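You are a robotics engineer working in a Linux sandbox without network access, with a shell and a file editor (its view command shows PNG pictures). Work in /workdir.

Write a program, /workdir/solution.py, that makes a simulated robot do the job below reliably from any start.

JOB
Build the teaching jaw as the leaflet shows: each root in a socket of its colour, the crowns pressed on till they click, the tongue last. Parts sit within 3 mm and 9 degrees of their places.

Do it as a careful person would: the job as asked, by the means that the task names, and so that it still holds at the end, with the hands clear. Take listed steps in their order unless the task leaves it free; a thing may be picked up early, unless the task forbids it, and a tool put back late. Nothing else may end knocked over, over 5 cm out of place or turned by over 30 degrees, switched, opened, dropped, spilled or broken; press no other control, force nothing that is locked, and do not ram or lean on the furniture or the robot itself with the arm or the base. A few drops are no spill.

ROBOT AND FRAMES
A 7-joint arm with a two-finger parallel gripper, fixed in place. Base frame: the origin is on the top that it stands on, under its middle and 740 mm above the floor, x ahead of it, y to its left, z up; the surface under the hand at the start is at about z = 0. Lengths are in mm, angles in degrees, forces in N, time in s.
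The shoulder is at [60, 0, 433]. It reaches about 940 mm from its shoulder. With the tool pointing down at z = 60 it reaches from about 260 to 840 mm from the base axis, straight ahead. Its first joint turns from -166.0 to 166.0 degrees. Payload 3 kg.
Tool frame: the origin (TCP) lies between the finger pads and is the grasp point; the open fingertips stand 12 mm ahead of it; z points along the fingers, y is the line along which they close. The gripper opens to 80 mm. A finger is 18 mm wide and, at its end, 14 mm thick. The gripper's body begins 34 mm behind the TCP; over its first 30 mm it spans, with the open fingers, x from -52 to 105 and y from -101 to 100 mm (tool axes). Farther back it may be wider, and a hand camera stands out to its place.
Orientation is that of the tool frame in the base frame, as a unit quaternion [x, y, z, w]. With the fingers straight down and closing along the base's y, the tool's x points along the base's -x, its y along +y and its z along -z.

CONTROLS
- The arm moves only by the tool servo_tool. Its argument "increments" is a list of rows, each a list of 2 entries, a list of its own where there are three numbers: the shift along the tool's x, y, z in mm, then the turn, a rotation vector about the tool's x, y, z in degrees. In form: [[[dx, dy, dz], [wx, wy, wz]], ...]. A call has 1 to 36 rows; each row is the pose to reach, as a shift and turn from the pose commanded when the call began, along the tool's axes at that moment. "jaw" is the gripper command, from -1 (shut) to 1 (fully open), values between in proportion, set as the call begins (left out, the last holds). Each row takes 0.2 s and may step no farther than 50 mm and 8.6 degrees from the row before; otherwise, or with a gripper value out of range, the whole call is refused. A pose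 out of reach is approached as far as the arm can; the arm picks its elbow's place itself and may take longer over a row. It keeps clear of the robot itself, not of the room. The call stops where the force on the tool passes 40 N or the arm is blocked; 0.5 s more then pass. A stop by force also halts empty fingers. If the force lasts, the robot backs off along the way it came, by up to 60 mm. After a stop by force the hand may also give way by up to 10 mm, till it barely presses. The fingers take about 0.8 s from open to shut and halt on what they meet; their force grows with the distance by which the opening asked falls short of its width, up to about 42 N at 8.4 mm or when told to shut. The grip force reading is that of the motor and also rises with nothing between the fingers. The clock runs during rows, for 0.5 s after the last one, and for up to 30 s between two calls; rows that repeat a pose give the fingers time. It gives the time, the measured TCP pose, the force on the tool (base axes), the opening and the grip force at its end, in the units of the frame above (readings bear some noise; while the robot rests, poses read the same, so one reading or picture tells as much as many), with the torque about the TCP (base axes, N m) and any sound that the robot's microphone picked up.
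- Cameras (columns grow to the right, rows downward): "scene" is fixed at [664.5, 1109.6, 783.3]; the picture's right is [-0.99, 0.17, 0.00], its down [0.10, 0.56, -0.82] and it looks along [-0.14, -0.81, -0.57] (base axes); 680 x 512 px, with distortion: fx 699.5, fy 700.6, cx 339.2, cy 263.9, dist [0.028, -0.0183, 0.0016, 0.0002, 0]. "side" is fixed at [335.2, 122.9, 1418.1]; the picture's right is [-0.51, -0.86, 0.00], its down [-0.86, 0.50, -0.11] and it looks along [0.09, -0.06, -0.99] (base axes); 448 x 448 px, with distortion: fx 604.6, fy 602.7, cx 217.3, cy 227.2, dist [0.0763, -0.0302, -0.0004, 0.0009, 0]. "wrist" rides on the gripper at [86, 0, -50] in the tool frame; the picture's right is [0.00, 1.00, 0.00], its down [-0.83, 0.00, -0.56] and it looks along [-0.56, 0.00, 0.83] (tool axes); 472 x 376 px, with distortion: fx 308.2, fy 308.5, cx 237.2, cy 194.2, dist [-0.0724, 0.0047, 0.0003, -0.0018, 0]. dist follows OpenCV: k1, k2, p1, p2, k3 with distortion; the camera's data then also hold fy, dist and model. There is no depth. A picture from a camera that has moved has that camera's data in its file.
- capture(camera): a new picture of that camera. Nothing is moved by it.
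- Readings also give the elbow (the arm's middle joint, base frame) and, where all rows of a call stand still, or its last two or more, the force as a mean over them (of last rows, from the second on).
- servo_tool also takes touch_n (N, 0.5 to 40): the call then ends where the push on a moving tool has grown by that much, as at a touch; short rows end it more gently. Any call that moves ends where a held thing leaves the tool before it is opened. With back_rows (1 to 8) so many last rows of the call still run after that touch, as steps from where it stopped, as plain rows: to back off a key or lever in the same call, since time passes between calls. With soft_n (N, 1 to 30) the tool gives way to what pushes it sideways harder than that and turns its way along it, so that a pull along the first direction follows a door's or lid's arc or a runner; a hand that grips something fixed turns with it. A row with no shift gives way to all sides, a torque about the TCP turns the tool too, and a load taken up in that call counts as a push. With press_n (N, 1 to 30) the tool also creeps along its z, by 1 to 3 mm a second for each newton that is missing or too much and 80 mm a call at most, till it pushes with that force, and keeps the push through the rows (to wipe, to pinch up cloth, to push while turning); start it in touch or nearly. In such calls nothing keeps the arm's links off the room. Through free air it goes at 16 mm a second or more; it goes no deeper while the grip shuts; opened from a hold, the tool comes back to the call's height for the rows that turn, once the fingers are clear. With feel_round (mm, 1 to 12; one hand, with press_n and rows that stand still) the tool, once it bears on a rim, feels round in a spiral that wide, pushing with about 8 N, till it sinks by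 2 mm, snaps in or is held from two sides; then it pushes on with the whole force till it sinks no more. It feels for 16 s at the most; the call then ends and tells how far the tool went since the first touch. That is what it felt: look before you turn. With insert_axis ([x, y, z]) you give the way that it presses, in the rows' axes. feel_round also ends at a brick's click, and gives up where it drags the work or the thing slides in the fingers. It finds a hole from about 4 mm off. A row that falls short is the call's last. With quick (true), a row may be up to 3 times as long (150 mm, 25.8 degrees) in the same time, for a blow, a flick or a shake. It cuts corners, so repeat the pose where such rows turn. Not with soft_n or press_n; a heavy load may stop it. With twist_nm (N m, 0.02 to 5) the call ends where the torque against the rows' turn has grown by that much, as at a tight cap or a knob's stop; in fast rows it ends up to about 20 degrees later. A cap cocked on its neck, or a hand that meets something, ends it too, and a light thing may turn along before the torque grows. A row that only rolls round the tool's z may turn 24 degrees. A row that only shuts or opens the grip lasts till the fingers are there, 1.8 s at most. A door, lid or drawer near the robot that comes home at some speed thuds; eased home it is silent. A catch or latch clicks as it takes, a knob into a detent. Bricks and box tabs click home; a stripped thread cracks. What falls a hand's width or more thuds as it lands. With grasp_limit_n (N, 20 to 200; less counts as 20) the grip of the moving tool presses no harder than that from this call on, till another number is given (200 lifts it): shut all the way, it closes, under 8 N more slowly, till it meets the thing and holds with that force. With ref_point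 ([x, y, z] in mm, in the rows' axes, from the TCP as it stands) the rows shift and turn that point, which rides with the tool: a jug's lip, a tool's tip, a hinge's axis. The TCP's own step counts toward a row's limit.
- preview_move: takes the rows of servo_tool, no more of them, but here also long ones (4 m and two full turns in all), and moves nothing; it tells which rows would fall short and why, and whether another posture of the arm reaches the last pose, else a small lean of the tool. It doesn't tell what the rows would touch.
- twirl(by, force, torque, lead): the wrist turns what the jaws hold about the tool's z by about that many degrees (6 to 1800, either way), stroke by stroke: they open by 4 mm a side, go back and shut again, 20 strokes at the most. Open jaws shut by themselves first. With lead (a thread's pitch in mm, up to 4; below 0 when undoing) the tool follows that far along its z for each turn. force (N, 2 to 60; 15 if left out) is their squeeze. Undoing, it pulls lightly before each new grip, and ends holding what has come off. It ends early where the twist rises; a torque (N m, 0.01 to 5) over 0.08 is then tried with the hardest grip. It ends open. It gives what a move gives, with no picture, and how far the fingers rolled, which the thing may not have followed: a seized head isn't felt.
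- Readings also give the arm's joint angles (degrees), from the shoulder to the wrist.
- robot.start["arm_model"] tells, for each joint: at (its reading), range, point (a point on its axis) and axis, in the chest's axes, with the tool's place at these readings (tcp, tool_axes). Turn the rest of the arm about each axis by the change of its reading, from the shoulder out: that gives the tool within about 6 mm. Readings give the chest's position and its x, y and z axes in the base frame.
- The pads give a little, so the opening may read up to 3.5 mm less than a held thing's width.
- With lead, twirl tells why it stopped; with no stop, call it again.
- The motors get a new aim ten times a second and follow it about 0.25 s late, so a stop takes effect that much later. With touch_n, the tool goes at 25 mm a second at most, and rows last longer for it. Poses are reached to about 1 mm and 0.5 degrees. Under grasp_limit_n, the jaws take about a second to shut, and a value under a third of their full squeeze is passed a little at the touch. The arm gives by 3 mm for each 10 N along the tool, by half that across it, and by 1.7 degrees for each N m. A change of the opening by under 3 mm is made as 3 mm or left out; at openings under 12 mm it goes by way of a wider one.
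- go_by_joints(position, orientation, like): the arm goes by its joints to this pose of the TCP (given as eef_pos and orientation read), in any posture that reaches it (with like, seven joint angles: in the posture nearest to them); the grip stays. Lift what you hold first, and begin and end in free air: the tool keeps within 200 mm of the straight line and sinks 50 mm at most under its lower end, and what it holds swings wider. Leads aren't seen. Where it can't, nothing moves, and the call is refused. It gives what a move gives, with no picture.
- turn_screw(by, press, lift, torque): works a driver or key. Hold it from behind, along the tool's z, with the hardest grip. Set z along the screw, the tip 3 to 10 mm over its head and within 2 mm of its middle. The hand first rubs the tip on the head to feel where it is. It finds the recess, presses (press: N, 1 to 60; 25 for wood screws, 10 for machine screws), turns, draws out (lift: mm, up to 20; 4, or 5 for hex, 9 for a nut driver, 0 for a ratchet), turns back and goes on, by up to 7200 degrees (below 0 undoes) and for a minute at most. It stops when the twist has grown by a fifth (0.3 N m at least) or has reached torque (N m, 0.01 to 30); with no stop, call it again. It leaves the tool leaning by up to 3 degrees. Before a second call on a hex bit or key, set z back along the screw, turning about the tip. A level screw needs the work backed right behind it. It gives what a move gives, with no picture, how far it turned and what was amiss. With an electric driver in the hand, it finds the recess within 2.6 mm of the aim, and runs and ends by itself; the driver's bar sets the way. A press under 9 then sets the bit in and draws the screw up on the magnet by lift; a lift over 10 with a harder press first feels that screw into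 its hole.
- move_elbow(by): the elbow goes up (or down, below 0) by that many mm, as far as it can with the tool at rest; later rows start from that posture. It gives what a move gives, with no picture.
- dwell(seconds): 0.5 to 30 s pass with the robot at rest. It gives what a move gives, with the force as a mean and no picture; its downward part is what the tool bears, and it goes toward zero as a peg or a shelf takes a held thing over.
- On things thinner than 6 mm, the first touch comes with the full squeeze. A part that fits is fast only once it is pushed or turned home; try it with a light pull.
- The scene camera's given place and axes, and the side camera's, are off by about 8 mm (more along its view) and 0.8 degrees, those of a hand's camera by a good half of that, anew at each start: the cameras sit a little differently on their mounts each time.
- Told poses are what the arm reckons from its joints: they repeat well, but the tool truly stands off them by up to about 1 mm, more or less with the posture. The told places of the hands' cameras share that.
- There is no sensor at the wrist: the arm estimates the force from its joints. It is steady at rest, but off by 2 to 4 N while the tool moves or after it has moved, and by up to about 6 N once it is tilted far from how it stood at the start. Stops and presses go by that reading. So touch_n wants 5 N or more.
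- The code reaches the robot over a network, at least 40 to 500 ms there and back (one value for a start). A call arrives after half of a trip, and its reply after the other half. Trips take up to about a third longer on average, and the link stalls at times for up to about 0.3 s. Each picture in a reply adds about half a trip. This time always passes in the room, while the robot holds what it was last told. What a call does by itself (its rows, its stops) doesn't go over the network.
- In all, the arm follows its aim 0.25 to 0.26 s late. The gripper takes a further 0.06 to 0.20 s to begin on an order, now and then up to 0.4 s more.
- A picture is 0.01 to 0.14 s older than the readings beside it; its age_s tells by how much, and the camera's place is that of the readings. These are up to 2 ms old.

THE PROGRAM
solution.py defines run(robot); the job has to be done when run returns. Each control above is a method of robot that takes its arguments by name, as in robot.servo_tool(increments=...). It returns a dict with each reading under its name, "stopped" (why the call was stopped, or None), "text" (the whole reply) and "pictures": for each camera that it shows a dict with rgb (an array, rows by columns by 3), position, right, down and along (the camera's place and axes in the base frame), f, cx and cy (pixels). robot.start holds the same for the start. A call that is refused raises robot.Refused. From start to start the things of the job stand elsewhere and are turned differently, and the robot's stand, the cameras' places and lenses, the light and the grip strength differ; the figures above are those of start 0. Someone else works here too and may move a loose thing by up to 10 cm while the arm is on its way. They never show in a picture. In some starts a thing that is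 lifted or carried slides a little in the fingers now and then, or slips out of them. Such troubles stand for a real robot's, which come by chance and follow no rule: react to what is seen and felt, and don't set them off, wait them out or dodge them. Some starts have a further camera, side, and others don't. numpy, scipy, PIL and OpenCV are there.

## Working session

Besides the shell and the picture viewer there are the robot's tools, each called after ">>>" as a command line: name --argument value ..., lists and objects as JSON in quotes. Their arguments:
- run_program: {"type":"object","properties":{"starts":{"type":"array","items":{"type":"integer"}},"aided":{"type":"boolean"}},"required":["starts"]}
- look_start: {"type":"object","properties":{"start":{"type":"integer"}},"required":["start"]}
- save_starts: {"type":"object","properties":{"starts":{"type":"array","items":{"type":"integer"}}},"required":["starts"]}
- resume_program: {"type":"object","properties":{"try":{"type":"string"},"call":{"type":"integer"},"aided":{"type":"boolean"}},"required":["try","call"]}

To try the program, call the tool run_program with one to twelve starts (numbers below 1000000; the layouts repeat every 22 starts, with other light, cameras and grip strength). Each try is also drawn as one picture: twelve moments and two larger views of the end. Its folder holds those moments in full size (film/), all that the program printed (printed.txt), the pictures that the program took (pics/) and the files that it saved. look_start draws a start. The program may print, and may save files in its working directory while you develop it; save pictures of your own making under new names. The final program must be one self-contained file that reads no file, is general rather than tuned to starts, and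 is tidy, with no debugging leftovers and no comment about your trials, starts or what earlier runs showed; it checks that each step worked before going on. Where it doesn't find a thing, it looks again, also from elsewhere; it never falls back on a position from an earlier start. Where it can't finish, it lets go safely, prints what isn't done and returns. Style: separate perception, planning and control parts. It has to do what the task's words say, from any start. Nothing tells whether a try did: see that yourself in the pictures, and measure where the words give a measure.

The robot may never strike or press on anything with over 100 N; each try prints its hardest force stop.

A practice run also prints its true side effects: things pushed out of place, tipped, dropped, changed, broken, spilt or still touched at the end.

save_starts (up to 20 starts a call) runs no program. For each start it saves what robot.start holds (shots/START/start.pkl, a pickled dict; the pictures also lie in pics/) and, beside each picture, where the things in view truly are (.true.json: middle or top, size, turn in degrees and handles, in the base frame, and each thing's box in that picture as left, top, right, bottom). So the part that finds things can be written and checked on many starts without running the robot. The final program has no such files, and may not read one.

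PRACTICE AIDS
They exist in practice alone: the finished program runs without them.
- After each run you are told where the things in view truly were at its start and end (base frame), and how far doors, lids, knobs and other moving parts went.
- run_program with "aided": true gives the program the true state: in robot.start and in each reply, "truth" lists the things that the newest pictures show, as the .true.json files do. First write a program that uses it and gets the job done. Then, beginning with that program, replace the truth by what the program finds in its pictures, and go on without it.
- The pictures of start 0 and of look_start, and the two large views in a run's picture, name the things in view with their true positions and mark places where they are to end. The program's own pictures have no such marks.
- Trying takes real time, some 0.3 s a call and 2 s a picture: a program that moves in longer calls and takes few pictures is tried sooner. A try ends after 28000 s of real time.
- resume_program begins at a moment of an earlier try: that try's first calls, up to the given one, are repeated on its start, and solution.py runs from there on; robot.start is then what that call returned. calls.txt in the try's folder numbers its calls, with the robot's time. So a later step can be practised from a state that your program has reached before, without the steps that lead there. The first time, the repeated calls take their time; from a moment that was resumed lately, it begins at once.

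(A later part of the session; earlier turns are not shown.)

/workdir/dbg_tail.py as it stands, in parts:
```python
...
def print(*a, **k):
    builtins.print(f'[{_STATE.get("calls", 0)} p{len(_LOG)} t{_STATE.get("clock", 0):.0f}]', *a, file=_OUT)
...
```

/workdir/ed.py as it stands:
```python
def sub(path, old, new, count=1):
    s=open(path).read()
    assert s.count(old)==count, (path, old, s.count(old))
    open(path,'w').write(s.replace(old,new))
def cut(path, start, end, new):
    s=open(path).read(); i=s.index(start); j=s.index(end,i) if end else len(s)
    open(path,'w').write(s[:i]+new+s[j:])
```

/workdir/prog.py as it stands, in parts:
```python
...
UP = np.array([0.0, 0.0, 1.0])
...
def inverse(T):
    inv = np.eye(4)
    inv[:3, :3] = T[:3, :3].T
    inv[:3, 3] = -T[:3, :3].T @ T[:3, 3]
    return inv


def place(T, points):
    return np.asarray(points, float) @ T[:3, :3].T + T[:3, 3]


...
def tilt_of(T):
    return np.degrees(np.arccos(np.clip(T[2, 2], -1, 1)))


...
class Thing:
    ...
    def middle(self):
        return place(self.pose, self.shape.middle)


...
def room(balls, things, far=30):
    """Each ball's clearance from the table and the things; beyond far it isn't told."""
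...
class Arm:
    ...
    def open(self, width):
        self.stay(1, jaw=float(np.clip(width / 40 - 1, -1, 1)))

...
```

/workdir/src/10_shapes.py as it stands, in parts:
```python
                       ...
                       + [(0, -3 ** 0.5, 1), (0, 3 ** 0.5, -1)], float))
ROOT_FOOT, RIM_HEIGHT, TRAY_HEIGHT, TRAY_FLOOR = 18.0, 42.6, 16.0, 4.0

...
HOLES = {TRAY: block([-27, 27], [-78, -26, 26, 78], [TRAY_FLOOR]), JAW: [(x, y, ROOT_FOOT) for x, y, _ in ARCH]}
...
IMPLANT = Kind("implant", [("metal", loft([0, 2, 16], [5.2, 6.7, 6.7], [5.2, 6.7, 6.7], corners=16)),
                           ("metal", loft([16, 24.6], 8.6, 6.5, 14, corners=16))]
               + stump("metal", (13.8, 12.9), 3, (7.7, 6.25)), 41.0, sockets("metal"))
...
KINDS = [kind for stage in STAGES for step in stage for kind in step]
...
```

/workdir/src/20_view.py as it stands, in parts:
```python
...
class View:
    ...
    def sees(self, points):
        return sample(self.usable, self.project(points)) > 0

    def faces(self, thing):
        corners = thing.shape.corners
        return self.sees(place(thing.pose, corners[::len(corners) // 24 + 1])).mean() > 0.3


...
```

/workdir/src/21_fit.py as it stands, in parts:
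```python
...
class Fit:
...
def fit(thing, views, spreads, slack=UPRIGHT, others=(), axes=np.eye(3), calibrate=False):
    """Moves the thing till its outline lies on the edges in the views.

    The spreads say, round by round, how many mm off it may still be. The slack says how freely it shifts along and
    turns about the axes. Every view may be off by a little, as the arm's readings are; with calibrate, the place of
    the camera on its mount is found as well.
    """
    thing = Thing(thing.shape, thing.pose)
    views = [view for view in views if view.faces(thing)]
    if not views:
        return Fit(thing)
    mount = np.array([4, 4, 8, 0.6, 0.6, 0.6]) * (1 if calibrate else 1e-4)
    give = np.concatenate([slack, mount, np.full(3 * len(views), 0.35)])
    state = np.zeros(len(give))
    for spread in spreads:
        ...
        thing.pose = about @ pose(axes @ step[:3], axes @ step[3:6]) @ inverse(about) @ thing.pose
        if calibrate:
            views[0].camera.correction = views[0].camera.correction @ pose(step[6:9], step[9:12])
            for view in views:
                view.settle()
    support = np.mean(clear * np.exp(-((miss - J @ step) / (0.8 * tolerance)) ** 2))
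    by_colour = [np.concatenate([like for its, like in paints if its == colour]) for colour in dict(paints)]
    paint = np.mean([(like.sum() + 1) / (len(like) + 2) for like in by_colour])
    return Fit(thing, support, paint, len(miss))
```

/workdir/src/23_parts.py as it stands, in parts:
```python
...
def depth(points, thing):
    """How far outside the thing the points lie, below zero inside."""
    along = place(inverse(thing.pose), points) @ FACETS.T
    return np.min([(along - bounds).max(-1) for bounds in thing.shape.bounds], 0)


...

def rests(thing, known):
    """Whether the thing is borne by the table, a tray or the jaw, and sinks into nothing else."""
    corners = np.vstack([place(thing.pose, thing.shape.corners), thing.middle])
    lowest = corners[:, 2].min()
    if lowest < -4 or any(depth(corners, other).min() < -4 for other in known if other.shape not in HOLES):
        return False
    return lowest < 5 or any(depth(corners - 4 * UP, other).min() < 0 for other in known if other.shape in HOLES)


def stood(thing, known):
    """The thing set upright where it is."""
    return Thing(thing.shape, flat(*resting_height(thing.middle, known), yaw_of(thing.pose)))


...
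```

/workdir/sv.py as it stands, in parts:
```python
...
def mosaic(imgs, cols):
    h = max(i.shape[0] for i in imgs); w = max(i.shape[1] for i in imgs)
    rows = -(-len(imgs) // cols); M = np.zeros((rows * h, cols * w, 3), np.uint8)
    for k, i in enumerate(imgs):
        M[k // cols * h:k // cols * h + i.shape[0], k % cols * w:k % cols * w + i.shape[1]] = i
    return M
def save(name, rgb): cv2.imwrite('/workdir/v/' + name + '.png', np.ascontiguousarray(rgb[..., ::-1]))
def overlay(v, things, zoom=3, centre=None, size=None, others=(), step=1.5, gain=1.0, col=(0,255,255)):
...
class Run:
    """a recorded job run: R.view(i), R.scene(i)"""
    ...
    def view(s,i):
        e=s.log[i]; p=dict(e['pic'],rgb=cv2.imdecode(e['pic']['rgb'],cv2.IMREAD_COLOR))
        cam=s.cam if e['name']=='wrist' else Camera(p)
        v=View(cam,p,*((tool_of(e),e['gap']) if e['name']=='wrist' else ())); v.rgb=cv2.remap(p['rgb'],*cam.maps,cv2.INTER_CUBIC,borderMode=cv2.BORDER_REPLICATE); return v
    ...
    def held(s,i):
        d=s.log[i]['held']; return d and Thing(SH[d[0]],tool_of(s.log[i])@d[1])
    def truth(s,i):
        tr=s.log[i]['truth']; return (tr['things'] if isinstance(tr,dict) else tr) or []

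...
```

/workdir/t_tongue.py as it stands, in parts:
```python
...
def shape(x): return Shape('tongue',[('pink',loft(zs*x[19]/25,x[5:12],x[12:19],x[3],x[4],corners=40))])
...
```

```bash
cd /workdir && cat > t_tmp.py <<'EOF'
from sv import *
R=Run('018_start32'); ims=[]
for i in (36,37,38,41,52,57):
    v=R.view(i); h=R.held(i); c=place(v.tool,(0,0,10))
    im=overlay(v,[h] if h else [],3,c,150,others=[],step=3); cv2.putText(im,str(i),(5,20),0,.7,(255,255,0),2); ims.append(im)
    print(i,[(t['name'],t['centre'],t['tilt'],t['yaw']) for t in R.truth(i) if 'incisor' in t['name'] and np.linalg.norm(np.array(t['centre'])-c)<70], h and h.middle.round(1), v.gap)
save('a',mosaic(ims,3))
EOF
OMP_NUM_THREADS=1 python3 t_tmp.py; sed -n 88,101p runs/018_start32/calls2.txt | cut -c1-220
```

```text
36 [] None 25.7
37 [('model incisor', [441.0, 151.0, 94.0], 1, -156.0)] [441.  149.7 112.5] 14.9
38 [('model incisor', [425.0, 141.0, 94.0], 2, -141.0)] [424.5 140.6 113.2] 15.4
41 [('model incisor', [300.0, 275.0, 95.0], 3, 62.0)] [299.6 274.9 113. ] 15.4
52 [('model incisor', [275.0, 275.0, 113.0], 0, 60.0)] [275.  275.1 112.8] 15.7
57 [('model incisor', [410.0, 128.0, 113.0], 0, -129.0)] [410.1 127.8 112.8] 15.7
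130 servo_tool [[-0.0, 0.0, -16.1], [0.0, 0.0, 0.0]] {} -> t254.2 [300.0, 274.8, 72.5] F[0.8, -0.3, -2.4] gap15.4 gf27.8 - None q[49.3, 29.1, 0.1, 155.5, 1.7, -4.7, 77.3]
131 servo_tool [[0.0, 0.2, -57.7], [0.0, 0.1, 0.3]] {} -> t255.8 [300.1, 275.1, 129.8] F[0.9, -0.1, -1.3] gap15.4 gf28.2 - None q[48.6, 16.1, 0.6, 159.6, 2.2, 4.6, 77.2]
132 go_by_joints [300. 275. 126.] {} -> t258.3 [300.0, 274.5, 126.0] F[-0.6, 1.2, -0.8] gap15.4 gf28.0 - None q[47.7, 16.9, 0.5, 159.5, -3.0, 3.7, 21.2]
134 servo_tool [[-0.1, 0.2, -4.0], [-0.0, -0.1, -0.0]] {} -> t259.6 [299.9, 274.4, 129.9] F[-0.6, 0.9, -2.1] gap15.4 gf27.8 - None q[47.5, 16.0, 0.6, 159.7, -2.9, 4.4, 21.2]
135 servo_tool [[-0.2, 0.2, 88.0], [-0.0, -0.1, -0.1]] {'touch_n': 12} -> t263.6 [300.6, 275.6, 55.9] F[0.2, 1.2, 0.3] gap15.4 gf27.8 stopped in row 17: the force on the tool changed by as much as was asked; t None q[48.
136 servo_tool [[0.8, -0.3, 13.9], [0.2, 0.1, 0.3]] {'touch_n': 12} -> t264.8 [299.8, 275.7, 55.7] F[0.3, 1.4, 2.0] gap15.4 gf28.1 stopped in row 3: the force on the tool changed by as much as was asked; th None q[49.1, 
137 servo_tool [[0, 0, 0], [0, 0, 0]] {} -> t265.9 [299.9, 275.5, 55.8] F[0.8, 1.0, 0.5] gap15.4 gf27.9 - None q[49.1, 32.9, -0.8, 154.1, -2.8, -7.3, 21.3]
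138 servo_tool [[-0.1, 0.0, -16.2], [0.0, 0.0, 0.0]] {} -> t267.0 [299.6, 275.4, 72.3] F[1.0, 1.7, -1.4] gap15.4 gf28.2 - None q[49.0, 29.3, -0.6, 155.6, -2.8, -5.2, 21.2]
139 servo_tool [[-0.2, -0.5, -57.9], [0.1, 0.3, 0.1]] {} -> t268.7 [300.1, 275.1, 129.7] F[0.3, 0.8, -0.7] gap15.4 gf27.5 - None q[48.8, 16.1, -0.3, 159.6, -2.6, 4.5, 21.0]
140 go_by_joints [300. 275. 126.] {} -> t271.2 [299.9, 274.5, 125.8] F[1.3, 0.9, 0.4] gap15.4 gf28.0 - None q[48.4, 17.0, 0.1, 159.7, -1.9, 3.1, -39.3]
142 servo_tool [[-0.2, -0.0, -4.1], [-0.1, 0.1, -0.1]] {} -> t272.5 [299.8, 274.3, 129.7] F[1.7, 0.7, -1.4] gap15.4 gf27.8 - None q[48.1, 16.1, 0.2, 159.9, -2.2, 3.8, -39.6]
143 servo_tool [[-0.2, 0.1, 87.9], [-0.1, 0.0, 0.1]] {'touch_n': 12} -> t274.6 [299.9, 274.8, 93.8] F[0.1, 0.4, 1.5] gap0.0 gf22.2 stopped in row 8: the held thing left the tool; the commanded pose is now t None q[48.8, 
144 servo_tool [[-0.1, 0.1, 51.8], [-0.2, 0.1, 0.2]] {'touch_n': 12} -> t277.6 [299.8, 274.6, 41.8] F[1.6, 1.1, 0.5] gap0.0 gf21.3 - None q[49.2, 35.9, -0.9, 152.7, -2.7, -8.9, -38.9]
145 servo_tool [[-0.2, -0.1, 5.4], [-0.1, 0.0, 0.1]] {'touch_n': 12} -> t279.5 [300.3, 274.9, 36.7] F[1.0, 0.6, 0.2] gap0.0 gf22.0 - None q[49.2, 37.0, -0.9, 152.2, -2.8, -9.4, -38.9]
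```

View /workdir/v/a.png

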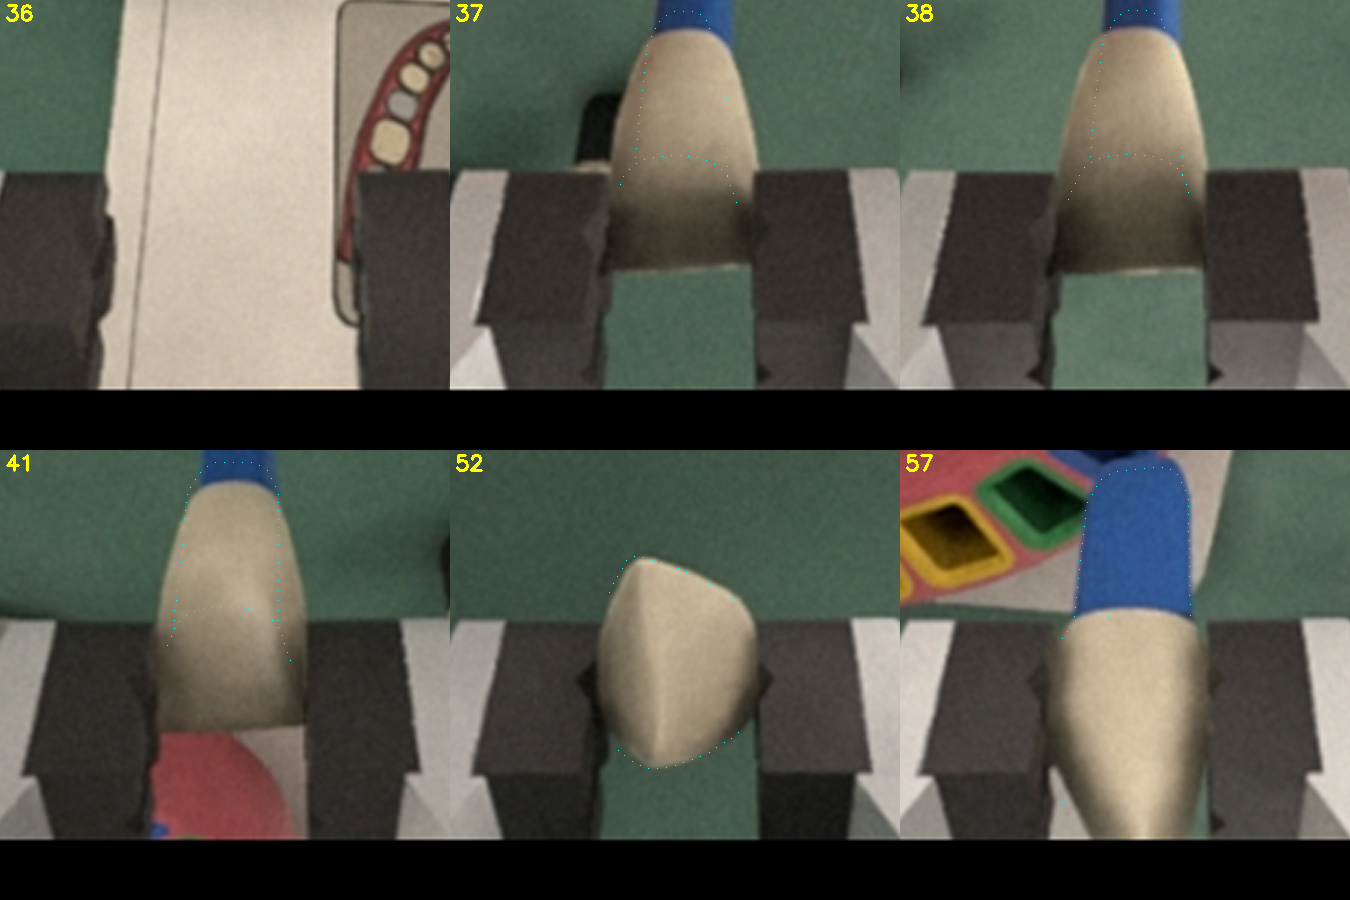

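```bash
cd /workdir && grep -E '^(8[89]|9[0-9]) ' runs/018_start32/calls2.txt | cut -c1-170; echo; grep -h "grasp_limit_n': 36" runs/018_start*/calls2.txt | sed -E 's/.*gap([0-9.]+) gf([0-9.]+).*/\2/' | sort -n | awk '{a[NR]=$1} END{print NR, a[1],a[2],a[3],a[4],a[5],a[6],a[8],a[12],a[20],a[int(NR/2)],a[NR]}'; for r in runs/018_start*; do echo $r $(grep -h "grasp_limit_n': 36" $r/calls2.txt | sed -E 's/.*gap([0-9.]+) gf([0-9.]+).*/\2/' | tr '\n' ' ' | cut -c1-150); done
```

```text
89 servo_tool [[0, 0, 0], [0, 0, 0]] {'jaw': -0.3516379828071813} -> t190.3 [468.7, -144.0, 125.8] F[0.6, 1.0, -1.0] gap25.7 gf0.1 - None q[-18.8, 21.9, -0.4, 147.7, 0.7,
90 servo_tool [[0.3, 0.0, -0.1], [0.0, 0.0, 0.0]] {} -> t191.2 [468.8, -144.0, 125.8] F[0.6, 1.0, -1.1] gap25.7 gf0.1 - None q[-18.8, 21.9, -0.4, 147.7, 0.7, 10.3, 20.2]
91 servo_tool [[0.3, -0.0, 87.9], [0.0, 0.0, -0.0]] {'touch_n': 12} -> t195.7 [467.6, -143.4, 38.4] F[0.4, 2.3, 1.7] gap25.7 gf0.1 - None q[-19.1, 38.5, 0.0, 141.5, 1.2, 
92 servo_tool [[0, 0, 0], [0, 0, 0]] {'jaw': -1, 'grasp_limit_n': 36} -> t197.0 [467.6, -143.4, 38.4] F[0.5, 2.4, 1.8] gap17.0 gf27.6 - None q[-19.1, 38.5, 0.0, 141.5, 1.
93 servo_tool [[-0.0, 0.0, -29.6], [0.0, 0.0, 0.0]] {} -> t198.3 [467.5, -143.6, 68.2] F[1.2, 1.1, -0.7] gap15.1 gf28.1 - None q[-19.0, 32.8, -0.2, 144.1, 1.3, 3.0, 19.7]
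94 servo_tool [[-0.7, 0.3, -58.0], [0.0, 0.1, -0.1]] {} -> t200.0 [468.5, -143.7, 125.8] F[0.5, 0.7, -0.4] gap14.9 gf27.9 - None q[-18.4, 21.9, -0.7, 147.5, 1.0, 10.9, 19
95 go_by_joints [441.1 150.  126. ] {} -> t203.5 [441.0, 149.7, 125.6] F[2.0, -0.7, 0.5] gap14.9 gf27.8 - None q[21.6, 20.1, 0.0, 151.9, 0.6, 7.9, -88.4]
97 servo_tool [[-1.0, 0.5, -1.2], [-0.0, 0.0, -0.2]] {} -> t204.7 [440.0, 150.6, 126.9] F[1.8, 0.0, -0.5] gap14.9 gf27.7 - None q[21.6, 19.8, 0.0, 152.1, 0.3, 8.0, -88.5]
98 servo_tool [[0.1, -0.1, 70.0], [-0.0, 0.0, 0.1]] {'touch_n': 12} -> t207.2 [440.9, 150.4, 91.0] F[1.5, 1.3, 1.0] gap15.1 gf27.4 stopped in row 9: the force on the tool
99 servo_tool [[-0.3, 0.6, 34.0], [-0.2, 0.1, 0.1]] {'touch_n': 12} -> t208.6 [440.6, 150.9, 86.7] F[1.1, -0.6, 0.1] gap15.4 gf28.6 stopped in row 3: the force on the too

284 0.0 0.9 20.2 20.2 20.4 20.6 24.6 24.7 25.0 32.4 38.6
runs/018_start27 38.0 38.2 38.4 38.4 37.9 38.2 38.0 37.7 38.5 38.0 38.0 37.9 37.7 38.3 37.6 38.1 38.3 37.6 37.7 38.4 37.7 38.4
runs/018_start28 32.2 31.8 32.7 31.9 31.7 31.7 31.7 32.0 32.0 32.4 32.4 32.3 31.4 32.2 31.9 31.4 32.0 31.9 32.0 31.8 31.9 31.7 31.9
runs/018_start31 26.0 26.0 26.1 25.4 25.7 26.1 25.8 26.2 25.9 25.7 25.8 26.2 25.6 26.0 25.5 25.7 26.2 0.9 20.2 20.4 20.6 20.2
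runs/018_start32 27.9 27.6 28.0 28.2 27.6 27.6 28.0 27.7 27.9 28.6 27.7 27.5 27.8 28.1 27.6 28.1 27.9 27.9 28.3 28.1 28.6 27.9 28.0 27.7
runs/018_start34 35.2 34.9 35.2 35.5 35.4 35.1 35.2 35.2 34.8 35.0 34.6 34.8 34.6 34.7 35.2 35.1 35.3 34.6 35.2 26.9 34.6 35.0 35.3 34.5 34.8
runs/018_start35 36.6 36.9 32.8 32.8 34.5 35.8 34.7 35.3 35.9 36.2 35.7 35.4 33.7 35.6 34.6 32.5 32.6 35.4 32.7 34.1 32.4 33.3 35.5
runs/018_start37 26.7 27.3 26.8 26.5 26.5 27.2 26.6 26.8 27.3 27.3 26.5 27.0 26.8 27.2 27.0 26.6 27.6 27.1 26.6 26.5 26.8 27.2 26.8
runs/018_start38 32.2 25.2 32.0 31.6 32.0 31.7 32.4 32.1 32.5 31.9 32.0 31.9 31.8 32.0 32.5 31.8 32.1 31.7 32.5 32.3 32.1 31.4 32.0 31.8 31.8
runs/018_start39 31.0 34.6 34.2 34.6 33.5 33.2 34.0 33.7 34.1 34.2 33.7 33.6 34.5 33.5 33.9 36.0 36.7 30.8 33.6 33.2 33.0 33.8 33.4 33.5
runs/018_start40 24.9 25.6 24.8 25.3 24.9 25.1 25.4 24.7 24.3 24.6 25.3 24.6 25.1 25.0 24.9 25.1 25.6 24.8 25.3 24.6 24.6 24.8 24.8
runs/018_start41 38.4 38.0 38.1 37.6 38.0 38.2 38.1 38.2 38.0 37.9 37.4 38.0 37.7 37.8 37.8 38.6 37.9 37.9 37.9 37.6 37.8 37.8 37.6
runs/018_start42 38.5 38.2 38.4 37.4 38.0 37.6 38.1 37.5 38.1 38.0 38.1 37.9 38.5 38.2 38.4 38.1 0.0 38.3 38.5 28.8 37.8 38.3 38.4 37.7 38.2 37.5 38.0
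```

```bash
cd /workdir && cat > t_tmp.py <<'EOF'
import re,glob,collections,numpy as np
np.set_printoptions(precision=2,suppress=True)
D=collections.defaultdict(list); G=collections.defaultdict(list)
for f in sorted(glob.glob('runs/01[5-8]_start*/out.txt')):
    kind=None
    for l in open(f):
        m=re.match(r'\[\d+ p(\d+) t\d+\] ([a-z ]+) \[',l)
        if m and 'yaw' in l: kind=m.group(2)
        m=re.match(r'\[\d+ p(\d+) t\d+\]\s+hold ([\d.]+)',l)
        if m: D[kind].append((float(m.group(2)),f[5:-8],int(m.group(1))-1))
for k,v in D.items():
    v.sort(); print(k,len(v),np.percentile([x[0] for x in v],[5,25,50,100]),v[:4])
EOF
python3 t_tmp.py
```

```text
incisor 115 [0.05 0.24 0.31 0.41] [(0.04, '018_start32', 37), (0.05, '015_start30', 53), (0.05, '018_start32', 38), (0.05, '018_start32', 40)]
canine 57 [0.1  0.31 0.34 0.41] [(0.0, '018_start37', 55), (0.0, '018_start37', 61), (0.0, '018_start38', 75), (0.13, '018_start42', 61)]
premolar 82 [0.26 0.33 0.38 0.49] [(0.23, '015_start25', 78), (0.24, '018_start31', 85), (0.24, '018_start31', 86), (0.24, '018_start42', 78)]
molar 49 [0.12 0.32 0.37 0.45] [(0.0, '018_start37', 90), (0.0, '018_start37', 96), (0.04, '018_start40', 107), (0.24, '018_start40', 93)]
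wisdom tooth 53 [0.25 0.32 0.37 0.46] [(0.0, '018_start37', 102), (0.11, '015_start33', 101), (0.24, '015_start22', 120), (0.26, '015_start23', 125)]
implant 26 [0.1  0.16 0.21 0.29] [(0.0, '018_start31', 182), (0.1, '015_start30', 137), (0.11, '015_start35', 114), (0.12, '018_start35', 114)]
premolar stump 25 [0.22 0.32 0.34 0.38] [(0.13, '015_start22', 137), (0.21, '018_start41', 140), (0.24, '018_start39', 122), (0.27, '018_start27', 109)]
molar stump 24 [0.26 0.33 0.34 0.46] [(0.26, '015_start32', 126), (0.26, '018_start32', 150), (0.29, '015_start23', 137), (0.31, '015_start30', 143)]
gold crown 28 [0.2  0.22 0.23 0.49] [(0.0, '018_start37', 149), (0.2, '015_start35', 144), (0.2, '018_start35', 170), (0.2, '018_start38', 175)]
white crown 27 [0.07 0.18 0.23 0.33] [(0.0, '018_start38', 159), (0.07, '018_start32', 174), (0.08, '018_start35', 176), (0.09, '015_start33', 172)]
steel crown 28 [0.09 0.17 0.21 0.32] [(0.0, '018_start37', 155), (0.08, '018_start42', 301), (0.1, '015_start22', 167), (0.11, '015_start33', 166)]
tongue 31 [0.18 0.21 0.25 0.42] [(0.07, '018_start42', 324), (0.17, '015_start22', 189), (0.2, '015_start22', 184), (0.21, '015_start24', 167)]
```

```bash
cd /workdir && cat > t_tmp.py <<'EOF'
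from sv import *
ims=[]
for run,idx in (('015_start30',[53]),('018_start37',[55,90]),('018_start38',[75]),('018_start42',[61,324]),('018_start40',[107]),('015_start33',[101]),('015_start22',[137])):
    R=Run(run)
    for i in idx:
        v=R.view(i); h=R.held(i); c=place(v.tool,(0,0,14))
        im=overlay(v,[h] if h else [],2,c,200,others=[],step=3); cv2.putText(im,f'{run[-2:]} {i}',(5,20),0,.7,(255,255,0),2); ims.append(im)
        print(run,i,[(t['name'],t['centre'],t['tilt'],t['yaw']) for t in R.truth(i) if 'model' in t['name'] and np.linalg.norm(np.array(t['centre'])-c)<45], h and (h.shape.name,h.middle.round(1),round(tilt_of(h.pose))), v.gap)
save('a',mosaic(ims,3))
EOF
OMP_NUM_THREADS=1 python3 t_tmp.py; grep -A4 -E 'p(56|91) .*hold' runs/018_start37/out.txt | cut -c1-150 | head -14;  grep -A5 -E 'p108 .*hold' runs/018_start40/out.txt | cut -c1-150 | head
```

```text
015_start30 53 [('model incisor', [336.0, 178.0, 114.0], 7, 49.0)] ('incisor', array([337.8, 177.7, 113. ]), 0) 14.8
018_start37 55 [('model canine', [403.0, 82.0, 114.0], 0, -93.0)] ('canine', array([403.4,  82. , 113.6]), 0) 19.8
018_start37 90 [('model molar', [565.0, 100.0, 112.0], 0, -34.0)] ('molar', array([565.7,  99.3, 111.8]), 0) 28.6
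018_start38 75 [('model canine', [217.0, 334.0, 115.0], 0, -133.0)] ('canine', array([216.7, 334. , 114.4]), 0) 19.7
018_start42 61 [('model canine', [425.0, -301.0, 115.0], 1, -57.0)] ('canine', array([ 425.5, -300.5,  114. ]), 0) 19.4
018_start42 324 [] ('tongue', array([ 174.7, -325.2,  100.5]), 0) 47.3
018_start40 107 [('model molar', [394.0, 128.0, 108.0], 3, 125.0)] ('molar', array([395.5, 129. , 111.3]), 0) 29.9
015_start33 101 [('model wisdom tooth', [462.0, -25.0, 107.0], 1, -50.0)] ('wisdom tooth', array([461.4, -25.1, 110.4]), 0) 26.9
015_start22 137 [('model premolar stump', [351.0, 34.0, 107.0], 1, 113.0)] ('premolar stump', array([351.5,  34.9, 107. ]), 0) 13.0
[167 p56 t378]    hold 0.00 [0. 0. 0.] [0. 0. 0.]
[167 p56 t378]    jaw 0.47/0.42 n271 shift 0.8
[169 p56 t383]    short 0.8 [-0.   0.1] [-0.2, -0.5, -0.9] False 
[169 p56 t383]    short 0.8 [-0.   0.1] [-0.2, -0.5, -0.9] False 
[173 p57 t388]    seating canine 1 0.66 0.52 n74 proud 0.6 [ 0.1 -0.3  0.1]
--
[315 p91 t719]    hold 0.00 [0. 0. 0.] [0. 0. 0.]
[315 p91 t719]    jaw 0.51/0.42 n254 shift 0.6
[317 p91 t725]    short 1.2 [0.5 0.1] [2.6, -3.9, 0.0] False 
[317 p91 t725]    short 1.2 [0.5 0.1] [2.6, -3.9, 0.0] False 
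[321 p92 t730]    seating molar 0 0.76 0.61 n121 proud 0.6 [ 1.2 -0.9  0.2]
[374 p108 t691]    hold 0.04 [-0.6  0.   0.3] [-0.2 -0.7  0. ]
[374 p108 t691]    jaw 0.00/0.36 n0 shift 0.0
[378 p108 t698]    short 18.4 [0.4 0.1] [-0.1, -2.8, 0.2] False 
[380 p108 t707]    short 5.8 [5.4 3. ] [-1.4, -3.6, 0.7] False 
[384 p109 t710]    seating molar 1 0.71 0.62 n120 proud 3.0 [1.3 0.2 0.2]
[398 p115 t731]    find jaw True [0.2 0. ] 0.40
```

View /workdir/v/a.png

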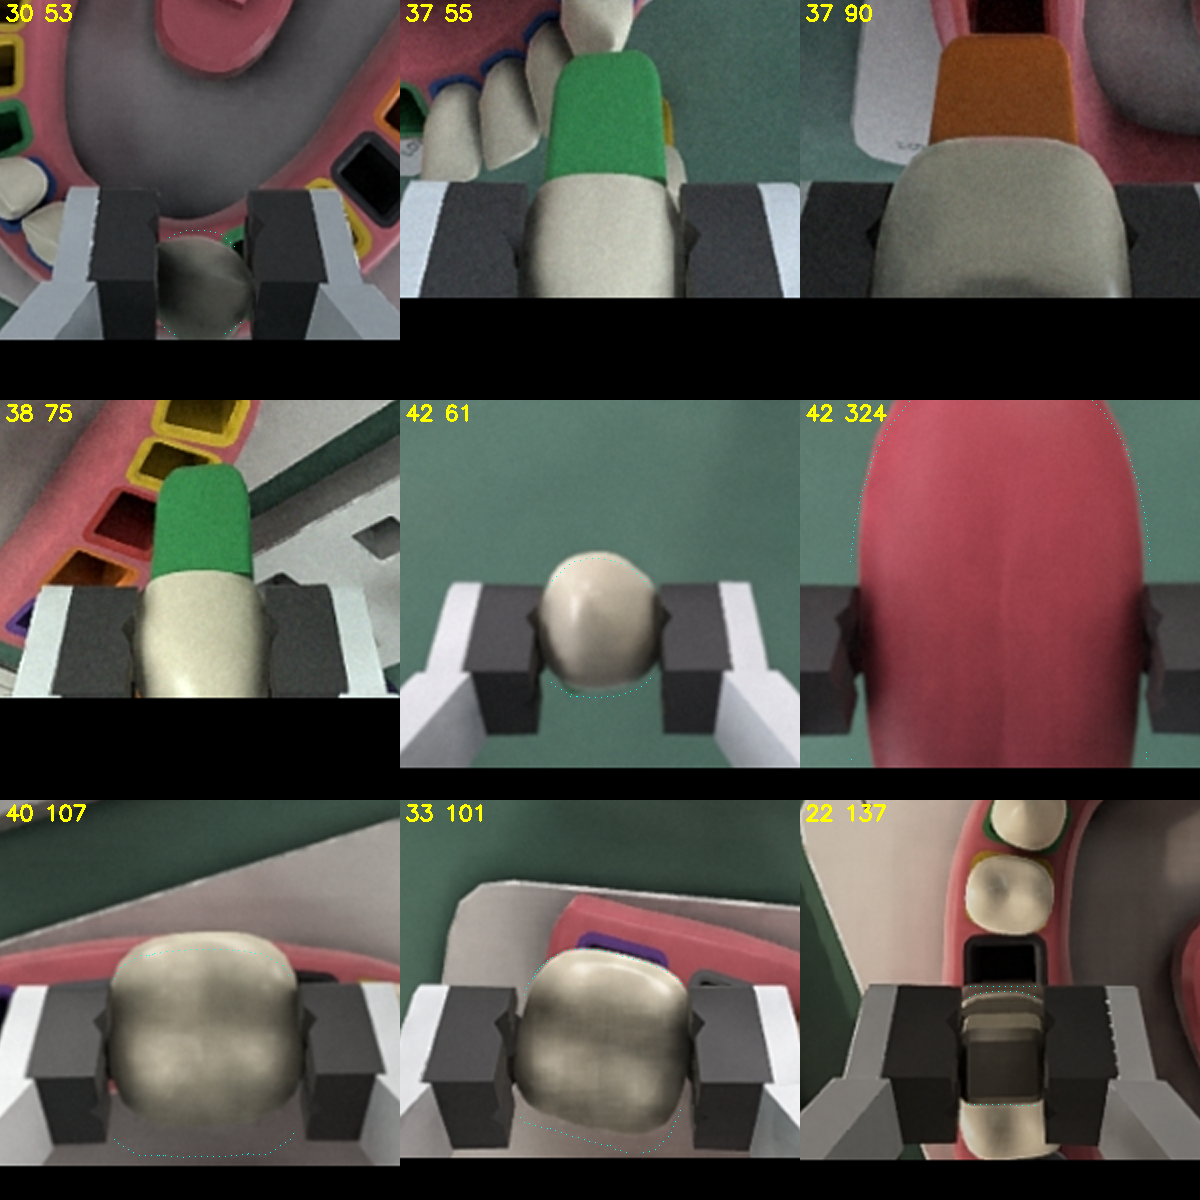

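```bash
cd /workdir && cat ed.py && cat > t_tmp.py <<'EOF'
from ed import *
# faces
sub('src/20_view.py','''        corners = thing.shape.corners
        return self.sees(place(thing.pose, corners[::len(corners) // 24 + 1])).mean() > 0.3
''','''        corners, enough = thing.shape.corners, 0.1 if thing.shape in KINDS else 0.3
        return self.sees(place(thing.pose, corners[::len(corners) // 24 + 1])).mean() > enough
''')
# sqrt paint for implant
sub('src/21_fit.py','''    return Fit(thing, support, paint, len(miss))
''','''    return Fit(thing, support, paint ** 0.5 if thing.shape is IMPLANT else paint, len(miss))
''')
sub('src/21_fit.py','''    the camera on its mount is found as well.
''','''    the camera on its mount is found as well. The implant mirrors what is around it, so its colour counts for less.
''')
# rests
cut('src/23_parts.py','def rests(thing, known):','def stood(thing, known):','''def sunk(points, thing, in_holes):
    """How deep the points reach into a thing. With in_holes, its holes give them room."""
    inside = -depth(points, thing)
    if in_holes and thing.shape in HOLES:
        local, holes = place(inverse(thing.pose), points), np.array(HOLES[thing.shape])
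        beside = np.abs(local[:, None, :2] - holes[:, :2]).max(2).min(1) - HOLE_HALF
        inside = np.minimum(inside, np.maximum(beside, holes[0, 2] - local[:, 2]))
    return inside.max()


def rests(thing, known):
    """Whether the thing is borne by the table, a tray or the jaw, and sinks into nothing."""
    corners = np.vstack([place(thing.pose, thing.shape.corners), thing.middle])
    lowest = corners[:, 2].min()
    if lowest < -4 or any(sunk(corners, other, thing.shape.rooted) > 5 for other in known):
        return False
    return lowest < 5 or any(depth(corners - 4 * UP, other).min() < 0 for other in known if other.shape in HOLES)


''')
sub('src/10_shapes.py','ROOT_FOOT, RIM_HEIGHT, TRAY_HEIGHT, TRAY_FLOOR = 18.0, 42.6, 16.0, 4.0','ROOT_FOOT, RIM_HEIGHT, TRAY_HEIGHT, TRAY_FLOOR, HOLE_HALF = 18.0, 42.6, 16.0, 4.0, 13.0')
EOF
cat > /dev/null; sed -n 1,20p ed.py
```

```text
def sub(path, old, new, count=1):
    s=open(path).read()
    assert s.count(old)==count, (path, old, s.count(old))
    open(path,'w').write(s.replace(old,new))
def cut(path, start, end, new):
    s=open(path).read(); i=s.index(start); j=s.index(end,i) if end else len(s)
    open(path,'w').write(s[:i]+new+s[j:])
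def sub(path, old, new, count=1):
    s=open(path).read()
    assert s.count(old)==count, (path, old, s.count(old))
    open(path,'w').write(s.replace(old,new))
def cut(path, start, end, new):
    s=open(path).read(); i=s.index(start); j=s.index(end,i) if end else len(s)
    open(path,'w').write(s[:i]+new+s[j:])
```

```bash
cd /workdir && cat runs/01[5-8]_start*/calls2.txt | grep -o 'stopped[^;]*' | sed -E 's/row [0-9]+/row N/; s/ (None|snap|thud|click).*//' | cut -c1-90 | sort | uniq -c | sort -rn | head -12; grep -B3 -A2 'passed' runs/018_start42/calls2.txt | cut -c1-230 | head -24;  grep -B2 -A3 'passed' runs/018_start38/calls2.txt | cut -c1-230 | head; cat t_seat.py
```

```text
    101 stopped in row N: the force on the tool changed by as much as was asked
     11 stopped in row N: it sank and bears again, or is held from two sides
      3 stopped in row N: the held thing left the tool
      3 stopped in row N: the force on the tool passed its limit at 40 N (the read
      1 stopped in row N: the force on the tool passed its limit at 52 N (the readi
      1 stopped in row N: the force on the tool passed its limit at 44 N (the readi
      1 stopped in row N: the force on the tool passed its limit at 40 N (the readi
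      1 stopped in row N: the force on the tool passed its limit at 101 N (the read
492 go_by_joints [256.6 -66.  118.8] {} -> t975.5 [257.0, -65.8, 118.9] F[-0.1, 0.6, -2.2] gap20.1 gf0.1 - None q[-82.0, 18.8, 43.8, 168.6, 9.3, 27.9, -180.3]
494 servo_tool [[0, 0, 0], [0, 0, 0]] {'jaw': -0.26433066598721555} -> t976.6 [256.9, -65.5, 118.8] F[0.3, 0.9, -2.3] gap28.9 gf0.0 - None q[-82.2, 18.8, 44.1, 168.8, 9.5, 27.5, -180.6]
495 servo_tool [[-1.8, -0.1, 0.7], [0.2, -1.2, 0.1]] {} -> t977.4 [255.4, -64.4, 119.0] F[-0.5, 0.1, -1.6] gap28.9 gf0.1 - None q[-82.1, 19.0, 43.8, 168.4, 9.3, 28.8, -180.3]
496 servo_tool [[48.6, 19.8, 73.8], [0.0, -0.1, -0.0]] {'touch_n': 12} -> t982.0 [255.2, -64.6, 30.8] F[0.7, -0.4, -1.7] gap28.9 gf0.0 stopped in row 20: the force on the tool passed its limit at 40 N (the read None q[-65.3, 40.4,
497 servo_tool [[1.3, 0.0, 1.9], [0.0, -0.1, -0.0]] {'touch_n': 12} -> t983.0 [255.1, -64.7, 30.4] F[-0.3, 0.0, 4.9] gap29.2 gf0.2 - None q[-65.5, 40.6, 22.0, 160.0, -2.7, 14.8, -176.1]
498 servo_tool [[0, 0, 0], [0, 0, 0]] {'jaw': -1, 'grasp_limit_n': 36} -> t984.0 [255.4, -67.0, 32.7] F[-1.4, -3.8, 8.9] gap9.9 gf0.0 stopped in row 1: the force on the tool passed its limit at 101 N (the read None q[-65.9, 40.0, 
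499 servo_tool [[0, 0, 0], [0, 0, 0]] {'jaw': -0.5} -> t985.4 [255.4, -67.1, 32.8] F[-0.6, -3.3, 1.2] gap20.1 gf0.1 - None q[-66.0, 40.0, 22.3, 159.9, -2.7, 15.7, -176.2]
500 servo_tool [[-13.9, -5.7, -20.9], [0.0, 0.0, 0.0]] {} -> t986.6 [254.3, -66.7, 58.0] F[-0.2, 1.0, -1.9] gap20.1 gf0.0 - None q[-69.8, 34.4, 26.5, 162.8, -1.8, 18.8, -176.1]
494 go_by_joints [314.4 203.3 129. ] {} -> t1032.5 [314.4, 203.0, 128.6] F[0.3, 0.5, 0.1] gap11.9 gf32.0 - None q[38.6, 13.9, -0.1, 166.2, -0.6, -0.1, -128.2]
496 servo_tool [[0.7, 0.1, -3.5], [-0.1, -0.1, -0.6]] {} -> t1033.6 [314.8, 202.5, 132.2] F[0.6, 0.7, -0.7] gap11.9 gf31.9 - None q[38.3, 13.0, -0.1, 166.4, -1.2, 0.7, -128.8]
497 servo_tool [[0.1, -0.3, 70.0], [0.0, -0.0, 0.1]] {'touch_n': 12} -> t1036.9 [314.9, 203.1, 72.2] F[0.3, 0.3, 0.2] gap11.9 gf31.8 stopped in row 14: the force on the tool passed its limit at 40 N (the read None q[38.9, 28.4, -0
498 servo_tool [[0.1, 0.2, 9.9], [0.0, -0.1, 0.0]] {'touch_n': 12} -> t1038.2 [315.1, 203.0, 62.6] F[0.1, 0.1, 0.1] gap11.9 gf32.6 - None q[39.0, 30.8, -0.9, 160.5, -2.2, -11.3, -127.8]
499 servo_tool [[0, 0, 0], [0, 0, 0]] {'jaw': -0.47750000000000004} -> t1039.2 [315.1, 203.0, 62.5] F[0.0, 0.2, 0.4] gap20.9 gf0.2 - None q[39.0, 30.8, -0.9, 160.5, -2.2, -11.3, -127.8]
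500 servo_tool [[-0.0, 0.0, -29.8], [0.0, 0.0, 0.0]] {} -> t1040.4 [314.6, 202.3, 92.4] F[0.9, 1.2, -1.0] gap20.9 gf0.1 - None q[38.8, 23.4, -1.0, 163.5, -2.8, -6.8, -127.4]
"""seating statistics on the logged jaw views -> v/seat_RUN.pkl"""
from sv import *
import re
for name in sys.argv[1:]:
    R=Run(name); out=[]
    lines=open(f'runs/{name}/out.txt').read().splitlines()
    groups=[(int(re.search(r' p(\d+)',l).group(1)),float(l.split()[-1])) for l in lines if 'find jaw True' in l or '] survey' in l]
    for p,js in groups[:5]:
        if p>=len(R.log): S=R.scene(p-1)
        else: S=R.scene(p)
        S.filled=R.scene(p-1).filled; V=[R.view(k) for k in range(p-6,p)]
        if R.log[p-1]['held'] is not None:
            for k,v in zip(range(p-6,p),V): v.cover(v.usable,R.held(k),0)
        for kind in KINDS:
            for n in range(len(kind.seats)):
                if (CROWN_OF.get(kind),0) in S.filled or (n>0 and kind is INCISOR): continue
                if kind in CROWN_OF.values() and not all((k,0) in S.filled for k in CROWN_OF): continue
                seat=S.seat(kind,n); others=[S.jaw,*S.fixtures,*S.seated((kind,n))]
                fits=[fit(Thing(kind,seat@flat(0,0,rise,0)),V,[2,1.5,1],(0.7,0.7,3,2,2,2),others) for rise in (0,5,10,15,20)]
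                best=max(fits,key=lambda f:f.score*(1.2 if f is fits[0] else 1))
                rim=None
                if kind.rooted:
                    k=int(np.argmin([np.hypot(x-kind.seats[n][0,3],y-kind.seats[n][1,3]) for x,y,_ in ARCH]))
                    rim=fit(Thing(Shape('rim',[(RIMS.colours[k],RIMS.pieces[k])]),S.jaw.pose),V,[1,0.8],(0.01,)*6,others); rim=(rim.support,rim.paint,rim.count)
                out.append(dict(run=name,p=p,js=js,kind=kind.name,there=(kind,n) in S.filled,s=best.support,paint=best.paint,n=best.count,proud=best.thing.pose[2,3]-seat[2,3],s0=fits[0].support,rim=rim))
    pickle.dump(out,open(f'v/seat_{name}.pkl','wb'))
```

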